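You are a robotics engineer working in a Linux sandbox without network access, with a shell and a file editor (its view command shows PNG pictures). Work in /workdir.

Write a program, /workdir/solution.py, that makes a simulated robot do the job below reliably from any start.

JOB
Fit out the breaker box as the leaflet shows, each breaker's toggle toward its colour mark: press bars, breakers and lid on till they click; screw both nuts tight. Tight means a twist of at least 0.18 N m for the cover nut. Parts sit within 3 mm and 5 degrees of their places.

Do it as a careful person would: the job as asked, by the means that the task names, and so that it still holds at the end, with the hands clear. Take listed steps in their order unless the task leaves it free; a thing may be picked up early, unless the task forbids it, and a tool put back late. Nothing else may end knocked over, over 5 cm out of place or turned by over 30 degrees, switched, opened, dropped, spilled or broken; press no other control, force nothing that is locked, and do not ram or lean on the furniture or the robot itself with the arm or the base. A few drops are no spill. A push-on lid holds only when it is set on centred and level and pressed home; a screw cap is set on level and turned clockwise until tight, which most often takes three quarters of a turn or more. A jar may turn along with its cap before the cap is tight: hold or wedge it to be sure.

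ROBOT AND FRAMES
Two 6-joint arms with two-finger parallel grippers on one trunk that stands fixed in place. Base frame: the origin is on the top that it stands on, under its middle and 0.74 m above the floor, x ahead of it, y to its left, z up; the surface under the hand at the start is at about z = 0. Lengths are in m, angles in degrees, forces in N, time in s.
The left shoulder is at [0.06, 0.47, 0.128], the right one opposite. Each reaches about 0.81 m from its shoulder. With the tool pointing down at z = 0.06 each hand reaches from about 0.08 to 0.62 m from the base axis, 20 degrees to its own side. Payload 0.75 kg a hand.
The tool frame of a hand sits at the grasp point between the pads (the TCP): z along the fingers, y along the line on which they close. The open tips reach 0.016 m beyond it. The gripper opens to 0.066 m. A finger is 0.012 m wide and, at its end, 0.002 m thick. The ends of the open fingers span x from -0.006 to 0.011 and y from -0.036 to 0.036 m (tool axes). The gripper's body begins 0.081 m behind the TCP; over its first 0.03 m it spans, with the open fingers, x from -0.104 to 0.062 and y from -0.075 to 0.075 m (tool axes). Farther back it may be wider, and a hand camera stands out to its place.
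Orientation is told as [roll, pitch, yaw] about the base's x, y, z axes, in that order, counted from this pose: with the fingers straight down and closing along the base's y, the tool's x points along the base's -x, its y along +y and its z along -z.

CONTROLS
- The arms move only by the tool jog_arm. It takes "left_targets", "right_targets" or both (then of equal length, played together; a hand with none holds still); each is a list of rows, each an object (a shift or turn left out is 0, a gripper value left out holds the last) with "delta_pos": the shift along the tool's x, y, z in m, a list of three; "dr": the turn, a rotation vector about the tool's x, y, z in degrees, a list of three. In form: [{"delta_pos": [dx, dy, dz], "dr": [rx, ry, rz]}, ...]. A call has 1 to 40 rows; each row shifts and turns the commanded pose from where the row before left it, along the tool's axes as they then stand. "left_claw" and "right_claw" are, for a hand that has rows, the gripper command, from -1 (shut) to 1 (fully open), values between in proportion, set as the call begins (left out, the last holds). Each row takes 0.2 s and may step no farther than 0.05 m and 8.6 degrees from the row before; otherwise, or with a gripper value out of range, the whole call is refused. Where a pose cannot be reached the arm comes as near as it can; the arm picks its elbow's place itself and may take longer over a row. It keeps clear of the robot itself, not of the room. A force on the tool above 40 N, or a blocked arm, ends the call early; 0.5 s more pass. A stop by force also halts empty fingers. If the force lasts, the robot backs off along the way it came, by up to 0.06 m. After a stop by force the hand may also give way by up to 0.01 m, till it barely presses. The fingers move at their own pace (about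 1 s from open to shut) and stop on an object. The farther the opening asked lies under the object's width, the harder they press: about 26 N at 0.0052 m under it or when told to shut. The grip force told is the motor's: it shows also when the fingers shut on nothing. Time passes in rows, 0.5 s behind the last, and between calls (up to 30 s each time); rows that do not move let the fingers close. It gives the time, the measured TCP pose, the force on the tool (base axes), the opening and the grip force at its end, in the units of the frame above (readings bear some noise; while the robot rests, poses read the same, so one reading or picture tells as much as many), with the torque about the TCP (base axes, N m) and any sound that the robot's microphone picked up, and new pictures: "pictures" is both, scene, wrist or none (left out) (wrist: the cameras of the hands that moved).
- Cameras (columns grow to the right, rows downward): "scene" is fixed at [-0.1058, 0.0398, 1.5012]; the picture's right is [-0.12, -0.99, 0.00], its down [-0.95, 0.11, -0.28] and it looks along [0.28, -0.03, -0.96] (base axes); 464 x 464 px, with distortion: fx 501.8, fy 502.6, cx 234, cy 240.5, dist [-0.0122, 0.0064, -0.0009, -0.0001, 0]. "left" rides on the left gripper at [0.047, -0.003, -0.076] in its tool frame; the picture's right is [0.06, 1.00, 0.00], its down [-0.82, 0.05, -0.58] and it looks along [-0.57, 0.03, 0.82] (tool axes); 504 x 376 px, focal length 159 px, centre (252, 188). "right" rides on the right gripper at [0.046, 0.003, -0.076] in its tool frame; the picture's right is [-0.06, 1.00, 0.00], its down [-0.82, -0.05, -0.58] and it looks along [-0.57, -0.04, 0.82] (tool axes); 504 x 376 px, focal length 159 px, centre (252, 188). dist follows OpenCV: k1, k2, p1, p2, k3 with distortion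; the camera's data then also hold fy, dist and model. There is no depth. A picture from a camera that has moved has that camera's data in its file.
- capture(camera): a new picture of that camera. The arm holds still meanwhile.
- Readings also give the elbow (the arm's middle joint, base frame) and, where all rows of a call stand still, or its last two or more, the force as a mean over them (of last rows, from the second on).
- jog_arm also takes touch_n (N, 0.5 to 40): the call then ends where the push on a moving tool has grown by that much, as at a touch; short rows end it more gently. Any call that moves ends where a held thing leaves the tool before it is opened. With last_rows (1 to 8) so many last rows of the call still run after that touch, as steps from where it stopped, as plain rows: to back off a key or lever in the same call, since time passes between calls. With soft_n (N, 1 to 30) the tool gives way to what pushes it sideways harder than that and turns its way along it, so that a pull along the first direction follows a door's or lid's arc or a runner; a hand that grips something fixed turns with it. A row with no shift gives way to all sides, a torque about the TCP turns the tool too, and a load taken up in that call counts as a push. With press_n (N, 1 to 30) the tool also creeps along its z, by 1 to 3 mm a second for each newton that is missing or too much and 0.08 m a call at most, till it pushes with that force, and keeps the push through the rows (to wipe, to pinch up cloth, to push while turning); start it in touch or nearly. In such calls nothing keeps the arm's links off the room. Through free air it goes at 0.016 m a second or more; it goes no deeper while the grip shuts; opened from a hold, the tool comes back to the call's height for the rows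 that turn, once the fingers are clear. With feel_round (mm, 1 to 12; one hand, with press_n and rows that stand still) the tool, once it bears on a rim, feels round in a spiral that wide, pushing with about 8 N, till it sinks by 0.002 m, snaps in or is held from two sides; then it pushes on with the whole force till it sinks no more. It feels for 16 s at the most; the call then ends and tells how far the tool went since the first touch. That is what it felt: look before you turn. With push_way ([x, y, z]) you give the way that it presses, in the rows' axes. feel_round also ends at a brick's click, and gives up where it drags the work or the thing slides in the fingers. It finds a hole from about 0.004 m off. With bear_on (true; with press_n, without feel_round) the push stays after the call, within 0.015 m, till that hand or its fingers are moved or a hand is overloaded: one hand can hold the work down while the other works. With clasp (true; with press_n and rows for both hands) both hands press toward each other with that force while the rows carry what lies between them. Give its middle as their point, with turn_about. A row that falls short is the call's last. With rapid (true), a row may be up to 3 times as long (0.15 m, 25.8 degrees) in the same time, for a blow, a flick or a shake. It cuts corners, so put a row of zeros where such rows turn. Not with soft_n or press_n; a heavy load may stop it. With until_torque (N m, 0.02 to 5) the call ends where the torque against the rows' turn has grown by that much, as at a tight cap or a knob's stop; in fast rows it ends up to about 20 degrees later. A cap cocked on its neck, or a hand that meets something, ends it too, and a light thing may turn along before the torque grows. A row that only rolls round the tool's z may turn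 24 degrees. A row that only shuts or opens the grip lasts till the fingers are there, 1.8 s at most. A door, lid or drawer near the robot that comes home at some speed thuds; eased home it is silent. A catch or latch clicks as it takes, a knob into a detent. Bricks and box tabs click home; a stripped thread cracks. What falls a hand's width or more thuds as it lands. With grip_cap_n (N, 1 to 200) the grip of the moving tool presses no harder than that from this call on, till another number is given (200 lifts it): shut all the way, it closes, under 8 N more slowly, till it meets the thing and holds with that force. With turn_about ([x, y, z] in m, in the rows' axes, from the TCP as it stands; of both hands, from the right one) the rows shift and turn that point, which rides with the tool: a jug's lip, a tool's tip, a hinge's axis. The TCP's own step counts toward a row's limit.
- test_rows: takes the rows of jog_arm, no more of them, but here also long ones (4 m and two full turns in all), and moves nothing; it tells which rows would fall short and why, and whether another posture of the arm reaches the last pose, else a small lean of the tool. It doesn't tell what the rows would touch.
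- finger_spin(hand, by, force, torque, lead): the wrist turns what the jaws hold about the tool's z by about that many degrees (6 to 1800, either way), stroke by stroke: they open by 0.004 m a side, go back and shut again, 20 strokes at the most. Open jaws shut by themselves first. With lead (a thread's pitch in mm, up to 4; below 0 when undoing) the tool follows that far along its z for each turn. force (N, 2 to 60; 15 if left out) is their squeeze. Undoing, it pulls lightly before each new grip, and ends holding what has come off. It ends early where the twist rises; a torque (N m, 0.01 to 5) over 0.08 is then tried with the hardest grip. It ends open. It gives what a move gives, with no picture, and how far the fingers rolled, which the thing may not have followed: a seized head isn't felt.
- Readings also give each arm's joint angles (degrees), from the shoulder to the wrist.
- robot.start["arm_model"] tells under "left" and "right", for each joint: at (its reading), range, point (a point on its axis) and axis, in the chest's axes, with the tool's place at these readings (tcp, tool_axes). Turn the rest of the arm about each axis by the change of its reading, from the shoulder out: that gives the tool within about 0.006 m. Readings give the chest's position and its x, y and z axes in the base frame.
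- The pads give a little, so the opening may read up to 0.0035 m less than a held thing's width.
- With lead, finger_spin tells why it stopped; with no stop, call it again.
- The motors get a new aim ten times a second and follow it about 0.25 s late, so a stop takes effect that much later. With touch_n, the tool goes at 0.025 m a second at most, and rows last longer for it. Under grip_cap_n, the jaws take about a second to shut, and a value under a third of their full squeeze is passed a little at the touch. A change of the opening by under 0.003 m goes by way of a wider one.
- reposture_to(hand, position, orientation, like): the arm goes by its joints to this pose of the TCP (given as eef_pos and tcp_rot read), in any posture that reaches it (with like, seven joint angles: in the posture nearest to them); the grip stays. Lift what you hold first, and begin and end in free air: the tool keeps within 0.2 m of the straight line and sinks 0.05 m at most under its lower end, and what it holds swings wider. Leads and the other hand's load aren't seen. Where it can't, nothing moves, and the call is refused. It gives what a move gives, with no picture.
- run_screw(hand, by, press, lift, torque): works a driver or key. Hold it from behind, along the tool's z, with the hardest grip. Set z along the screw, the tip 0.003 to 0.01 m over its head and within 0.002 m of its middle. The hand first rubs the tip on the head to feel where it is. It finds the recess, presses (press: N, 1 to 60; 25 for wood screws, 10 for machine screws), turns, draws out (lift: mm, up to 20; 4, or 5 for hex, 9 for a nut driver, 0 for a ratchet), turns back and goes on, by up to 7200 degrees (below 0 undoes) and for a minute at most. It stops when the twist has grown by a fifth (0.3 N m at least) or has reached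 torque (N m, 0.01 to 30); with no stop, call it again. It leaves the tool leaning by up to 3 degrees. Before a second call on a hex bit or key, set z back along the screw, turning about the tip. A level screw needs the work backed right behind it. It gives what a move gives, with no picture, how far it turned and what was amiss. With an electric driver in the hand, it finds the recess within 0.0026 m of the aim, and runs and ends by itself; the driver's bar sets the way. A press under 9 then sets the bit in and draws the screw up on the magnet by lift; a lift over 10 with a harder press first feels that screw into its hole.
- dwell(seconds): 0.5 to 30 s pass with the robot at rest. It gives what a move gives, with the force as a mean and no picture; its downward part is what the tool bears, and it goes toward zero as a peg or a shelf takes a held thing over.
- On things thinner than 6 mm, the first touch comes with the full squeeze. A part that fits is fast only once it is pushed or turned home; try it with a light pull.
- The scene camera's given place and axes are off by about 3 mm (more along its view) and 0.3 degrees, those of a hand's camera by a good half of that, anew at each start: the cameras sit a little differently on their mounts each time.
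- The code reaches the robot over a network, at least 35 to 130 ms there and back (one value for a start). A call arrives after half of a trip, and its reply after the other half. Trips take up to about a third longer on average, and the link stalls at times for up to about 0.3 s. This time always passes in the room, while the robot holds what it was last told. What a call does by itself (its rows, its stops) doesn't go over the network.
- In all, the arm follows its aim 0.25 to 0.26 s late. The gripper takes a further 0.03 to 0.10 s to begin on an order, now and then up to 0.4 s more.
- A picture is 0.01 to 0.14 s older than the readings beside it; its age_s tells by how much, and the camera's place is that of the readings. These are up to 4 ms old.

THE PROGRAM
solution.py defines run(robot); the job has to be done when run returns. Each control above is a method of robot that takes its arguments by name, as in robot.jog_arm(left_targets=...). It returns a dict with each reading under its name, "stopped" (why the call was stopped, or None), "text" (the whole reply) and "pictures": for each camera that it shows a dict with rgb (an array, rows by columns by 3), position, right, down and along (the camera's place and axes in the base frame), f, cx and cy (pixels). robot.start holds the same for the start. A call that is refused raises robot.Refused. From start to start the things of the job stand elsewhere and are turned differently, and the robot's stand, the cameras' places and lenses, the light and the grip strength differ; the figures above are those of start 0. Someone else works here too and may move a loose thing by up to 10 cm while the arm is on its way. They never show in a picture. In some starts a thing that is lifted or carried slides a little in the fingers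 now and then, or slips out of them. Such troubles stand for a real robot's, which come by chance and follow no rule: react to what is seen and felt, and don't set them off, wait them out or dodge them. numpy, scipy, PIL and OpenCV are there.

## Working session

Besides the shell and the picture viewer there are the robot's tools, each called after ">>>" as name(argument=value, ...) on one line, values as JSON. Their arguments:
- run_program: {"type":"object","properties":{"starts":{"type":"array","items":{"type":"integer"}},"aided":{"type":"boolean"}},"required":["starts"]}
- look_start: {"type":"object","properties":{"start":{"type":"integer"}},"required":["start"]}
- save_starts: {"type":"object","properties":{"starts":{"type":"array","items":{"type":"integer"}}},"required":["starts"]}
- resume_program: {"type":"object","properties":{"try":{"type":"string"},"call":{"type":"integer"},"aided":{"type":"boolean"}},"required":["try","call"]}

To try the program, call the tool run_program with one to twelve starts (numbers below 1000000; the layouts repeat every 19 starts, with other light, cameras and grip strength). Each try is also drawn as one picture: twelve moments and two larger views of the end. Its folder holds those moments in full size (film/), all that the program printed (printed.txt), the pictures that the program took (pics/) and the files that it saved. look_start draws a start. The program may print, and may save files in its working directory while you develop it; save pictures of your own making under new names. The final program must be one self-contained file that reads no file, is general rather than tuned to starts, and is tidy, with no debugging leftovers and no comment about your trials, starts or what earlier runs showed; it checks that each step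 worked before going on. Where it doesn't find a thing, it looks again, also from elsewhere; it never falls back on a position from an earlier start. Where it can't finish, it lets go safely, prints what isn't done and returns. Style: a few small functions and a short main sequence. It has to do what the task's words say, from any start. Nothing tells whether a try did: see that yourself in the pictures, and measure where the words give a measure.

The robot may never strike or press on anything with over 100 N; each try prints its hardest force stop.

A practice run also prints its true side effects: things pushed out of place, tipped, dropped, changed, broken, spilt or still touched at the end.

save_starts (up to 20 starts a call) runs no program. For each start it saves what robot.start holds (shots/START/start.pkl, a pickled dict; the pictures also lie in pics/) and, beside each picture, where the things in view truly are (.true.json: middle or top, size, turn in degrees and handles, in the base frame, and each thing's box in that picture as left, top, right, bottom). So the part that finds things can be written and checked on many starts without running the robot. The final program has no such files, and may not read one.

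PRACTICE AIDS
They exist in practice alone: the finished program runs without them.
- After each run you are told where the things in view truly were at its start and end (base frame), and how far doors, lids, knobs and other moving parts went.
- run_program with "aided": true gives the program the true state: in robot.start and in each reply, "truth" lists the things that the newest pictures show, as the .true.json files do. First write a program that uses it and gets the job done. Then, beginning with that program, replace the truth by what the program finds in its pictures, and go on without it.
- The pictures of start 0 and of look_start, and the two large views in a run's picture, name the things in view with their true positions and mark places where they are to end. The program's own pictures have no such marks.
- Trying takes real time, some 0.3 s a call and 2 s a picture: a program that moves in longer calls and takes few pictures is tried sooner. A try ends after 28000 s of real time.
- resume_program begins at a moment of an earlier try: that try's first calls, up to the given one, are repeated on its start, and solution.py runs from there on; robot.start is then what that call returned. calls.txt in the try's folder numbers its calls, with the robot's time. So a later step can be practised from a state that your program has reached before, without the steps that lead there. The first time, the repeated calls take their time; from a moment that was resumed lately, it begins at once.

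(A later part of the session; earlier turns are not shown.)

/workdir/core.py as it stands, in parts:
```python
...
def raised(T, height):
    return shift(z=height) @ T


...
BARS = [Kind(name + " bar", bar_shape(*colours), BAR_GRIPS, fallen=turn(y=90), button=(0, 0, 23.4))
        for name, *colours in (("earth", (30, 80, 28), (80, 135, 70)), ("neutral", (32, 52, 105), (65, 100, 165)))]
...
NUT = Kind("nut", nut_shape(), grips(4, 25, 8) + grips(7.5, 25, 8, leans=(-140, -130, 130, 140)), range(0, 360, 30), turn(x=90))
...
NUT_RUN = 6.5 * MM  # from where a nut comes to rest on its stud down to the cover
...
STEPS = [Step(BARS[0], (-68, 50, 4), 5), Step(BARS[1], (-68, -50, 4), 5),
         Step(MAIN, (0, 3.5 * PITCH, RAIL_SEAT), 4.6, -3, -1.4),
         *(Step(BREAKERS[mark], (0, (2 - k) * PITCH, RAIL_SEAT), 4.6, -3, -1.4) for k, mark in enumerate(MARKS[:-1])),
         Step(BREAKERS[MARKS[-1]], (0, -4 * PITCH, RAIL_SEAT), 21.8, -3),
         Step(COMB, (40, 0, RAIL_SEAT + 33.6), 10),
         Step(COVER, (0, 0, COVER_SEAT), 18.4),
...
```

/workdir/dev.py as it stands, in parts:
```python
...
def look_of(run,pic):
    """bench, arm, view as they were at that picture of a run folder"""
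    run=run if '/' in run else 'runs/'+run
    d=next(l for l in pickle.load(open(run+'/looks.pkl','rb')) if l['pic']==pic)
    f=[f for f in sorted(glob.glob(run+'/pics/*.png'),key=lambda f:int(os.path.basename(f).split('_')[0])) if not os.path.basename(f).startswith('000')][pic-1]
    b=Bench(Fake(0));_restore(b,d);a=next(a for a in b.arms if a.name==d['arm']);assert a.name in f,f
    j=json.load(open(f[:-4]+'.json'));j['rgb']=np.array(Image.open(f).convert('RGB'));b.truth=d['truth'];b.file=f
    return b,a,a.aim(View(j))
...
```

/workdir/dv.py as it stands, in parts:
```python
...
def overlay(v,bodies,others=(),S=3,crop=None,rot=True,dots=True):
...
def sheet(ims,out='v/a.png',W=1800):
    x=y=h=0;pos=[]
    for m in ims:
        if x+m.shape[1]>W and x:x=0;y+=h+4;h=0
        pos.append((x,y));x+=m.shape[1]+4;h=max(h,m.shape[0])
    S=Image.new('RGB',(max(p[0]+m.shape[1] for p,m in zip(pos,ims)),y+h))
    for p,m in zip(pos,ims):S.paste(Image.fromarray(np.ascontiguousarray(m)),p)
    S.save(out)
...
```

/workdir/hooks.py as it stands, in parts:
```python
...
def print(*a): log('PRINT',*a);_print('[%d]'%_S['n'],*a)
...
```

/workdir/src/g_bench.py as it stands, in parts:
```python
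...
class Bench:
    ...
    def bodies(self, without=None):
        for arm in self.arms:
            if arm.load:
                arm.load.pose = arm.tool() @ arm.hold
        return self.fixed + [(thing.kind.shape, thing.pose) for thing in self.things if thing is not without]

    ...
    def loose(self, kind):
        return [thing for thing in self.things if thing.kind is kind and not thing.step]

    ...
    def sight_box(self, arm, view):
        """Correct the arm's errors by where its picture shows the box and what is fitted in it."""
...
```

```bash
cd /workdir; cat > t73.py <<'E'
from dev import *
ims=[]
for pic in (34,39):
    b,a,v=look_of('026_start55',pic);th=b.loose(BARS[0])[0];ims.append(overlay(v,[(th.kind.shape,th.pose)],b.bodies(th),2))
for pic in (115,116):
    b,a,v=look_of('026_start56',pic);b.sight_box(a,v);T=raised(b.box@STEPS[12].seat,-NUT_RUN);ims.append(overlay(v,[(NUT.shape,T)],[x for x in b.bodies() if x[0] is not NUT.shape],2))
    print([t for t in b.truth if t['name']=='cover nut'])
sheet(ims,W=2100)
E
python3 t73.py
```

```text
[{'name': 'cover nut', 'centre': [0.315, 0.149, 0.096], 'size': [0.026, 0.026, 0.02], 'yaw': -81.0, 'tilt': 0, 'foot_top_z': [0.086, 0.106]}, {'name': 'cover nut', 'centre': [0.529, -0.189, 0.019], 'size': [0.026, 0.026, 0.02], 'yaw': -170.0, 'tilt': 0, 'foot_top_z': [0.009, 0.029]}]
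[{'name': 'cover nut', 'centre': [0.313, 0.153, 0.09], 'size': [0.026, 0.026, 0.02], 'yaw': -96.0, 'tilt': 0, 'foot_top_z': [0.08, 0.1]}, {'name': 'cover nut', 'centre': [0.528, -0.187, 0.019], 'size': [0.026, 0.026, 0.02], 'yaw': -170.0, 'tilt': 0, 'foot_top_z': [0.009, 0.029]}]
```

View /workdir/v/a.png

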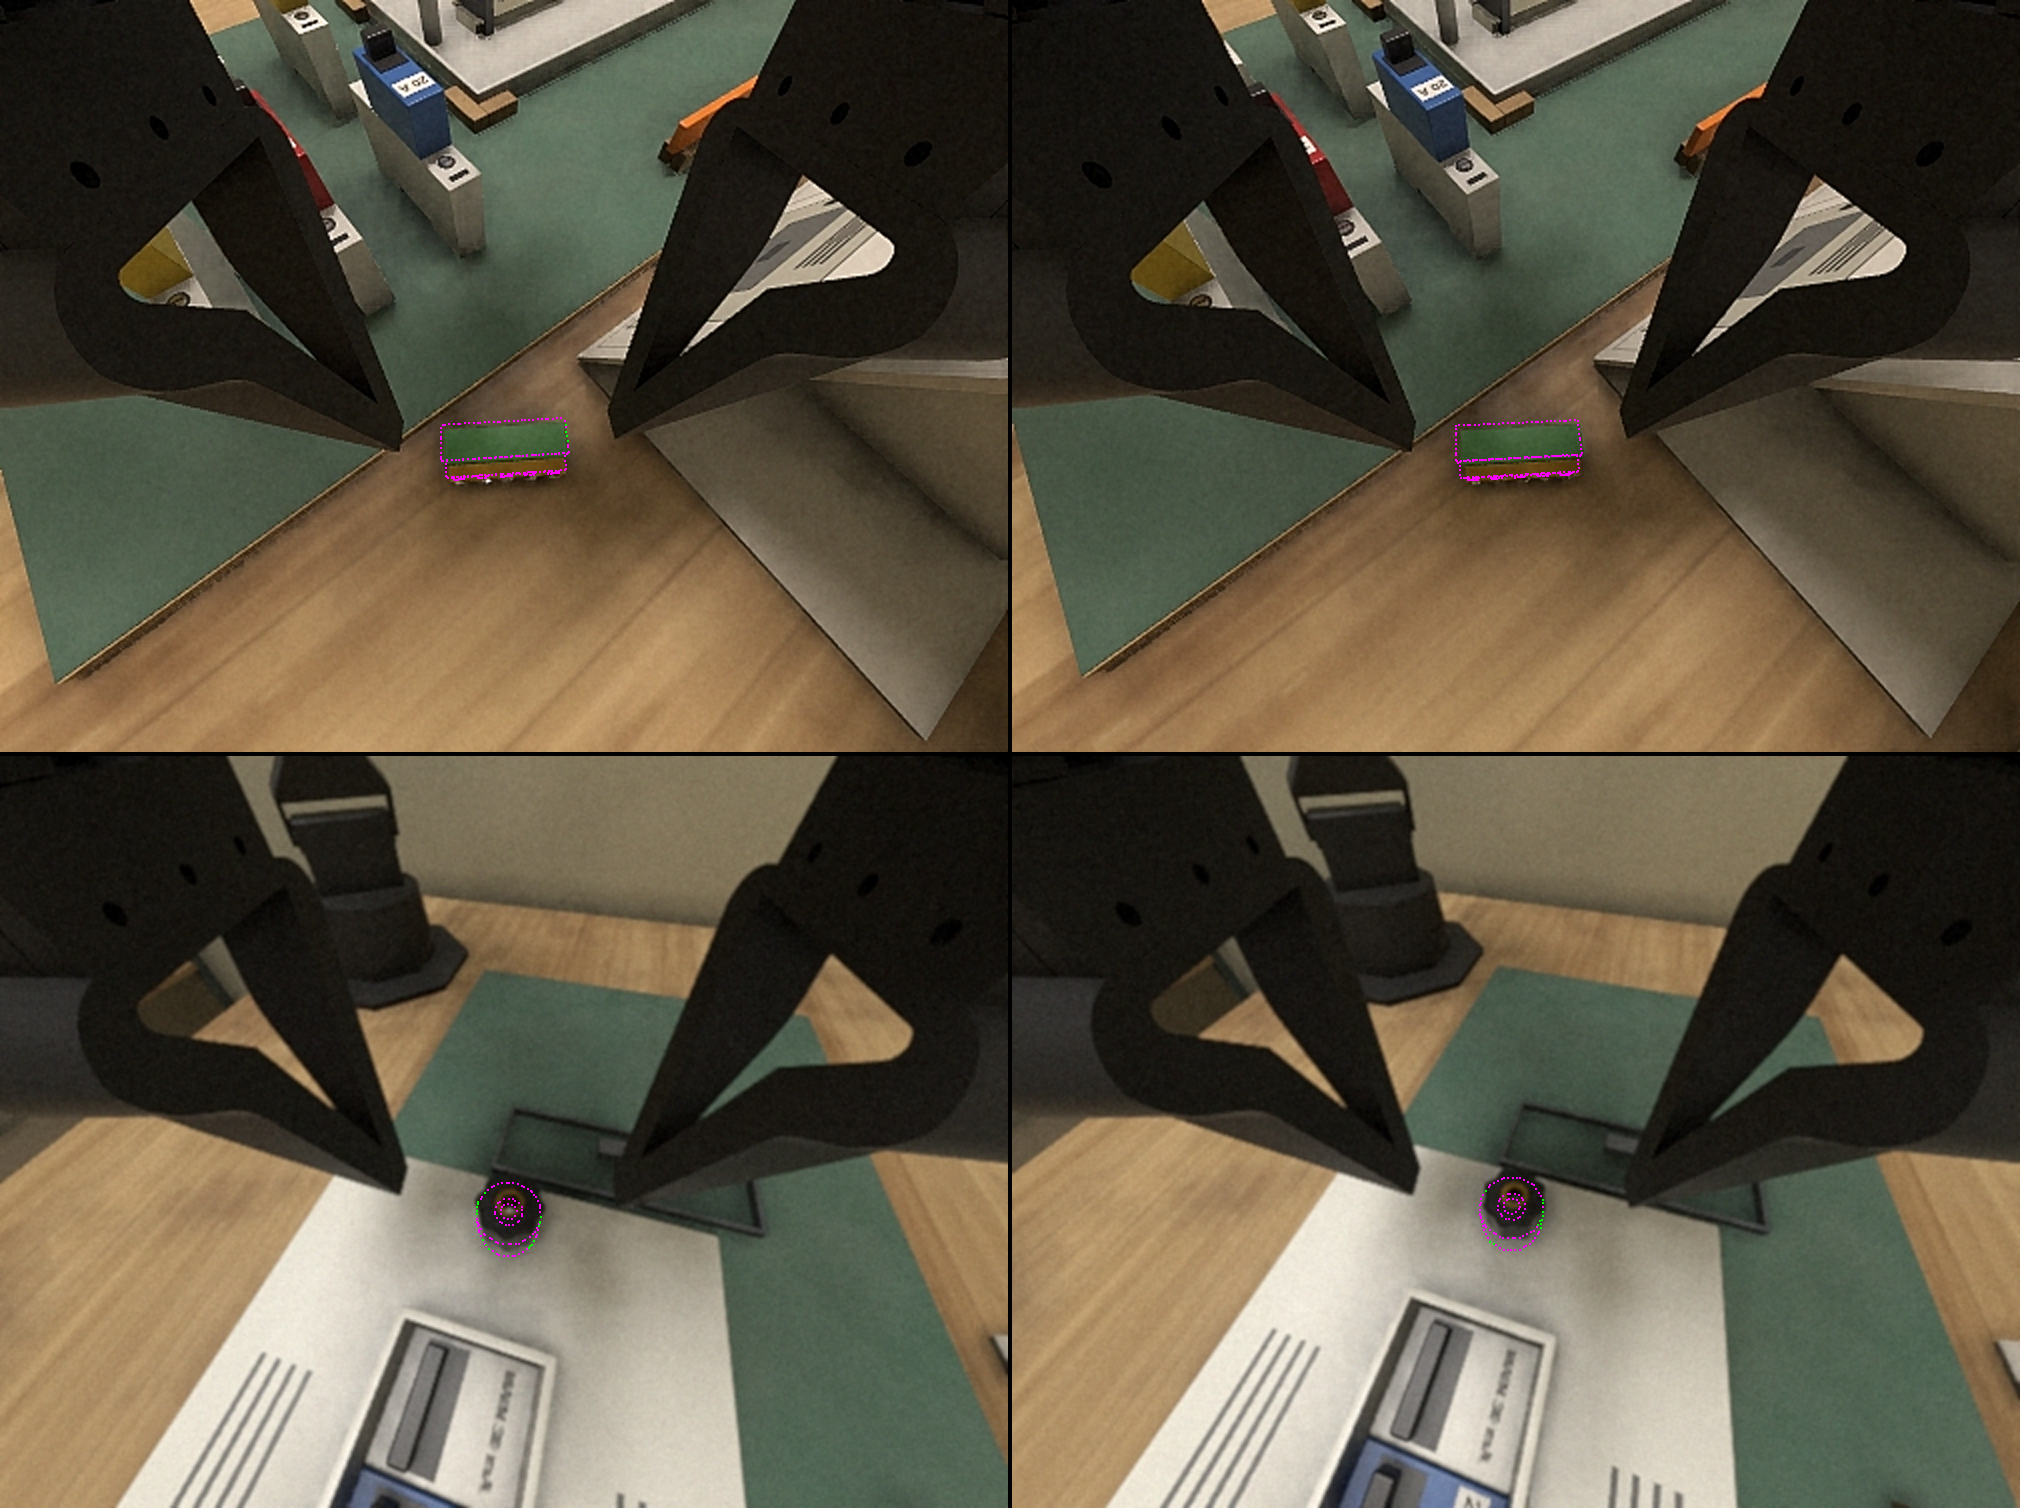

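```bash
cd /workdir && ls && wc -l src/*.py
```

```text
ba0.py
boxposes.pkl
build.py
core.py
dev.py
dev0.py
dv.py
dv2.py
ed.py
exp.py
exp2.py
exp3.py
hooks.py
lg.py
models_dev.py
mont.py
o1.txt
o2.txt
old
ov.sh
pics
play.npy
r36.sh
runs
shots
solution.py
src
start0
t1.py
t10.py
t11.py
t12.py
t13.py
t14.py
t15.py
t16.py
t17.py
t18.py
t19.py
t2.py
t20.py
t21.py
t22.py
t23.py
t24.py
t25.py
t26.py
t27.py
t28.py
t29.py
t3.py
t30.py
t31.py
t32.py
t33.py
t34.py
t35.py
t36.py
t37.py
t38.py
t39.py
t4.py
t40.py
t41.py
t42.py
t43.py
t44.py
t45.py
t46.py
t47.py
t48.py
t49.py
t5.py
t50.py
t51.py
t52.py
t53.py
t54.py
t55.py
t56.py
t57.py
t58.py
t59.py
t6.py
t60.py
t61.py
t62.py
t63.py
t64.py
t65.py
t66.py
t67.py
t68.py
t69.py
t7.py
t70.py
t71.py
t72.py
t73.py
t8.py
t9.py
tab.py
v
  114 src/a_geom.py
   61 src/b_solid.py
   94 src/c2_search.py
  200 src/c_vision.py
   80 src/d_shapes.py
  221 src/e_arm.py
  148 src/f_plan.py
  275 src/g_bench.py
  422 src/h_job.py
 1615 total
```

```bash
cd /workdir && cat src/g_bench.py
```

```text
# ---------------------------------------------------------------- what is known of the table, and looking about

HEADROOM = Shape(block(900, 900, (0, 82), WOOD))  # as high as any loose part, wherever it may have been put
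SUPPORTS = (TABLE_TOP, BOARD, HOLDER)
COARSE_TO_FINE = ((28, 3.0), (12, 2.0), (5, 1.0), (2, 1.0))
FINE = COARSE_TO_FINE[2:]


def parking_pose(arm):
    return shift(0.29, 0.44 * arm.side, 0.17) @ DOWN


def best_fit(view, shape, guesses, prior, others=()):
    return max((Fit(view, [(shape, HERE)], T, prior, others) for T in guesses), key=lambda fit: fit.score)


def resting(shape, T):
    """T shifted so that the body lies on the origin."""
    corners = place(T, shape.edges.reshape(-1, 3))
    x, y, _ = (corners.min(0) + corners.max(0)) / 2
    return shift(-x, -y, -min(corners[:, 2].min(), 0)) @ T


def period(kind, rest):
    """The yaw after which a part that lies as rest says looks the same again."""
    return kind.turns[1] if rest is HERE and len(kind.turns) > 1 else 360


def either_way(kind, T):
    """The poses that are easily mistaken for each other."""
    if kind is NUT or (kind in BARS and abs(T[2, 2]) < 0.5):
        return [T, T @ shift(z=kind.shape.high[2]) @ turn(x=180)]
    if kind in BARS:
        return [T @ shift(y=k * SCREW_PITCH * MM) for k in (0, -1, 1)]
    return [T, T @ turn(z=180)] if len(kind.turns) == 1 else [T]


def identify(views, masks, kind, guess, others):
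    """Check a guess in the pictures that show it best; gives a merit and the pose."""
    points = place(guess, kind.points[::3])[None]
    ranks = np.argsort([-clearness(view, points, mask).mean() for view, mask in zip(views, masks)])
    views, prior = [views[k] for k in ranks[:4]], spread((4, 4, 3), 5)
    fits = [best_fit(view, kind.shape, either_way(kind, guess), prior, others) for view in views[:2]]
    best = max(fits, key=lambda fit: fit.score)
    if best.score < 0.15:
        return 0.0, guess
    if apart(guess, best.pose)[0] > 5 * MM or apart(guess, best.pose)[1] > 5:
        fits = [max(fit, best_fit(view, kind.shape, [best.pose], prior, others), key=lambda fit: fit.score) for view, fit in zip(views, fits)]
        best = max(fits, key=lambda fit: fit.score)
    fits += [best_fit(view, kind.shape, [best.pose], spread(2, 2), others) for view in views[2:]]
    scores = np.array([fit.score for fit in fits])
    hues = {alike: np.average([hue_error(view, alike.shape, fit.pose, others) for view, fit in zip(views, fits)], weights=scores)
            for alike in next((group for group in LOOK_ALIKES if kind in group), [kind])}
    return (np.sort(scores)[1:].mean() - hues[kind]) * (hues[kind] == min(hues.values())), best.pose


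class Bench:
    def __init__(self, robot):
        self.robot, self.sounds, self.things, self.fixed = robot, [], [], []
        self.arms = [Arm(robot, name, self.sounds) for name in ("left", "right")]
        self.box, self.busy, self.surveys, self.miscount = None, None, 0, 0
        self.spilt = False  # whether a part may have fallen into the box or onto it
        self.phantoms = []  # things that were seen from afar but could not be taken

    def bodies(self, without=None):
        for arm in self.arms:
            if arm.load:
                arm.load.pose = arm.tool() @ arm.hold
        return self.fixed + [(thing.kind.shape, thing.pose) for thing in self.things if thing is not without]

    def obstacles(self, without=None):
        return self.bodies(without) + [(TABLE_TOP, HERE)]

    def loose(self, kind):
        return [thing for thing in self.things if thing.kind is kind and not thing.step]

    def missing(self, kind):
        return sum(step.kind is kind for step in STEPS) - sum(thing.kind is kind for thing in self.things)

    def at_box(self, T, margin):
        return bool((np.abs((inv(self.box) @ T)[:2, 3]) < BOX.high[:2] + margin).all())

    def propped(self, kind, T):
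        """T, raised as far as a part there would be sunk in what it lies on."""
        return raised(T, -clearance(place(T, kind.points), [body for body in self.obstacles() if body[0] in SUPPORTS], 0.0))

    def clicks(self, since):
        """The sounds of latches since then: a snap as one takes, a pop as one lets go."""
        return re.findall("snap|pop", " ".join(self.sounds[since:]))

    def open_latches(self):
        """How many of the parts that have been put in are not held by their latches."""
        fitted = sum(bool(thing.step and thing.kind.button) for thing in self.things)
        return fitted - self.clicks(0).count("snap") + self.clicks(0).count("pop") - self.miscount

    # -- getting about

    def with_elbow_room(self, arm, T):
        """T, shifted away from the shoulder as far as it takes to keep the elbow off the wall."""
        for _ in range(25):
            if clearance(elbow_points(arm, T), self.fixed) > 5 * MM:
                break
            T = shift(*4 * MM * unit((T[:3, 3] - HAND * T[:3, 2] - arm.shoulder) * [1, 1, 0])) @ T
        return T

    def route(self, arm, T):
        """Up, across at the least height that leaves room, and down to T."""
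        points = hand_points(arm.gap, FULL_GAP)
        if arm.load:
            points = np.r_[points, place(arm.hold, arm.load.kind.points)]
        here, obstacles, most = arm.tool(), self.bodies(arm.load) + [(HEADROOM, HERE)], -np.inf
        for height in np.arange(0.12, 0.27, 0.012):
            way = [self.with_elbow_room(arm, P) for P in arm.crossing(*(raised(P, max(0.0, height - P[2, 3])) for P in (here, T)))]
            room = min(clearance(place(arm.within_reach(P), points), obstacles) for P in way)
            if room > most + MM:
                most, across = room, way
            if most > 0.018:
                break
        poses = line(here, across[0], 0.025, 7) + across + line(across[-1], T, 0.025, 7)
        return [arm.within_reach(P) for P in poses[:-1]] + [T]

    def go(self, arm, T, gap=None):
        """Take one arm to T, once the other one is out of the way."""
        if self.busy is not arm:
            self.park()
        self.busy = arm
        arm.follow(self.route(arm, T), gap=gap)

    def park(self):
        if self.busy:
            self.go(self.busy, parking_pose(self.busy))
        self.busy = None

    # -- finding the box and the parts

    def find_box(self):
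        for reach in (0.0, 0.05):
            for arm in self.arms:
                arm.move(shift(reach, 0, 0.03) @ parking_pose(arm), gap=FULL_GAP)
            view = View(self.robot.capture(camera="scene")["pictures"]["scene"])
            guesses = [T @ turn(z=yaw) for T in likely_poses([view], [view.hidden], BOX, shift(z=BOARD_TOP), 360, 3) for yaw in (0, 180)]
            box = best_fit(view, BOX, guesses, spread((6, 6, 0.1), (0.01, 0.01, 2)))
            if box.score > 0.25:
                break
        else:
            raise Mishap("the box is not to be seen")
        self.box, floor = box.pose, raised(box.pose, -BOARD_TOP)
        guesses = [floor @ shift(0.263, y) for y in np.arange(-0.14, 0.15, 0.02)]
        leaflet = best_fit(view, LEAFLET, guesses, spread((8, 12, 0.1), (0.01, 0.01, 2)))
        self.fixed = [(BOX, self.box), (BOARD, self.box), (BRACKETS, self.box), (HOLDER, self.box @ shift(0.195)),
                      (LEAFLET, leaflet.pose), (WALLS, shift(*floor[:2, 3])), (STAND, HERE),
                      *((ARM_BASE, shift(*arm.shoulder[:2])) for arm in self.arms)]

    def sight_box(self, arm, view):
        """Correct the arm's errors by where its picture shows the box and what is fitted in it."""
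        marks = [(BOX, self.box)] + [(thing.kind.shape, thing.pose) for thing in self.things if thing.step]
        others = [body for body in self.bodies() if not any(body[1] is T and body[0] is shape for shape, T in marks)]
        origin = shift(*arm.tool()[:3, 3])
        rates, marks = arm.sight_rates(origin), [(shape, inv(origin) @ T) for shape, T in marks]
        for slid, enough in ((0.4, 0.3), (8.0, 0.4)):
            doubt = arm.doubt + np.diag(slid * SLIDING) ** 2
            prior = rates @ doubt @ rates.T
            vague = np.trace(prior[:3, :3]) > (5 * MM) ** 2 or np.trace(prior[3:, 3:]) > np.radians(1.2) ** 2
            fit = Fit(view, marks, origin, prior, others, COARSE_TO_FINE if vague else FINE)
            if fit.score > enough:
                arm.doubt = doubt
                arm.learn(rates, step_between(origin, fit.pose), fit.cov)
                arm.aim(view)
                return True
        return False

    def calibrate(self, arm):
        """Look at the box from several sides, and so learn the arm's errors."""
        seen = 0
        for yaw, pitch, roll in ((0, 0, 10), (90, 20, 0), (-80, -25, 0), (0, 25, 20), (45, 0, 0), (-40, 10, 10), (0, 0, 0)):
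            T = turn(z=-yaw * arm.side) @ turn(x=-roll * arm.side) @ turn(y=-pitch) @ DOWN @ shift(-0.025, 0, -0.11)
            self.go(arm, arm.within_reach(raised(self.box, 0.01) @ T))
            seen += self.sight_box(arm, arm.look())
            if seen == 4:
                return
        raise Mishap(f"the {arm.name} hand's camera does not find the box")

    def survey(self, near):
        """Pictures of the whole table, or of the part near a point; each survey looks from other places."""
        views, (farther, inward) = [], np.array([(0, 0), (0.04, 0.055), (0.08, 0.025)][self.surveys % 3])
        self.surveys += 1
        for arm in sorted(self.arms, key=lambda arm: arm is not self.busy):
            for row, y in enumerate(self.box[1, 3] + arm.side * (np.arange(0.015, 0.57, 0.11) - inward)):
                for x in (0.24 + farther, 0.47 - farther / 2)[::(-1) ** row]:
                    if near is None or (np.hypot(x - near[0], y - near[1]) < 0.24 and arm.side * (near[1] - self.box[1, 3]) > -0.1):
                        self.go(arm, arm.within_reach(shift(x, y, 0.15) @ turn(z=-90 * arm.side) @ DOWN), FULL_GAP)
                        views.append(arm.look())
        return views

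    def strike_off(self, thing):
        self.things.remove(thing)
        self.phantoms.append(thing)

    def suspicion(self, kind, T):
        """What speaks against a part at T: the wall of the box would run through it, or it was sought there in vain."""
        points = place(inv(self.box) @ T, kind.points)
        beyond = (np.abs(points[points[:, 2] < 9 * MM, :2]) - BOX.high[:2]).max(1)
        in_vain = sum(thing.kind is kind and apart(thing.pose, T)[0] < 0.012 for thing in self.phantoms)
        return 0.25 * ((beyond < -4 * MM).any() and (beyond > 4 * MM).any()) + 0.1 * in_vain

    def accept(self, views, kind, guesses):
        """Add the best of the guesses that the pictures bear out, as many as are missing."""
        others, masks = self.bodies(), self.masks(views)
        found = [identify(views, masks, kind, T, others) for T in guesses]
        for merit, T in sorted(((merit - self.suspicion(kind, T), T) for merit, T in found), key=lambda find: -find[0]):
            taken = any(thing.overlaps(kind, T) for thing in self.things if not (thing.step and thing.kind is COVER))
            if merit > (0.12 if kind in BARS else 0.27) and self.missing(kind) and not taken:
                self.things.append(Thing(kind, self.propped(kind, T)))

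    def masks(self, views):
        beneath = SUPPORTS + (BOX, COVER.shape) * self.spilt
        return [silhouettes(view, [body for body in self.bodies() if body[0] not in beneath]) for view in views]

    def search(self, views):
        """Add what is missing and can be made out; gives the most likely places of what still is not."""
        covered = any(thing.step and thing.kind is COVER for thing in self.things)
        hunches, levels = [], [0.7 * BOARD_TOP] + [0.08 if covered else 0.02] * self.spilt
        for kind, rest in [(kind, HERE) for kind in KINDS] + [(kind, kind.fallen) for kind in KINDS]:
            if self.missing(kind) and rest is not None:
                guesses = [T for level in levels for T in likely_poses(
                    views, self.masks(views), kind.shape, raised(resting(kind.shape, rest), level), period(kind, rest), self.missing(kind) + 7)]
                self.accept(views, kind, guesses)
                hunches += [(kind, T) for T in guesses[:self.missing(kind) + 1]]
        return [T for kind, T in hunches if self.missing(kind)]

    def close_ups(self, T):
        """Pictures of a place from two sides, as far as there is room for that."""
        ways = [(arm, arm.within_reach(shift(*T[:2, 3], 0.135) @ turn(z=yaw) @ DOWN @ shift(0.04)))
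                for arm in self.arms for yaw in range(0, 360, 45)]
        costs = [stance_cost(arm, P, hand_points(FULL_GAP), self.obstacles(), 0.0) + (arm is not self.busy) for arm, P in ways]
        for k in np.argsort(costs)[:2]:
            if costs[k] < 4:
                self.go(*ways[k], FULL_GAP)
                yield ways[k][0].look()

    def take_stock(self, near=None):
        """Find the loose parts anew, at first only those near a point; look on while any is missing."""
        views = []
        for _ in range(2 if near is None else 3):
            views += self.survey(near)
            for thing in list(self.things):
                if not thing.step and (near is None or np.linalg.norm(thing.pose[:2, 3] - near[:2]) < 0.1):
                    self.things.remove(thing)
                    self.accept(views, thing.kind, [thing.pose])
            for hunch in self.search(views)[:5]:
                views += self.close_ups(hunch)
            self.search(views)
            if not any(map(self.missing, KINDS)):
                return
            near = None
        self.phantoms.clear()
        self.search(views)

    def free_spots(self, thing, rest):
        """Poses, at a few roomy places on the board, in which the thing can be set down lying as rest says."""
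        kind, others = thing.kind, [body for body in self.bodies(thing) if body[0] is not BOARD]
        grid = [self.box @ shift(x, y) for x in np.arange(-0.08, 0.19, 0.02) for y in np.arange(-0.4, 0.41, 0.02)]
        room = [clearance(place(T, np.outer([0.005, 0.02, 0.06], UP)), others, 0.06) - 0.04 * apart(T, self.box)[0] for T in grid]
        places = []
        for k in np.argsort(room)[::-1]:
            if len(places) < 7 and all(apart(grid[k], T)[0] > 0.09 for T in places):
                places.append(grid[k])
        for T, yaw in itertools.product(places, range(0, period(kind, rest), 30)):
            spot = T @ turn(z=yaw) @ resting(kind.shape, rest)
            on_board = place(inv(self.box) @ spot, kind.points)[:, :2]
            if (on_board > BOARD.low[:2]).all() and (on_board < BOARD.high[:2]).all() \
                    and clearance(place(spot, kind.points), others) > 0.012:
                yield spot
```

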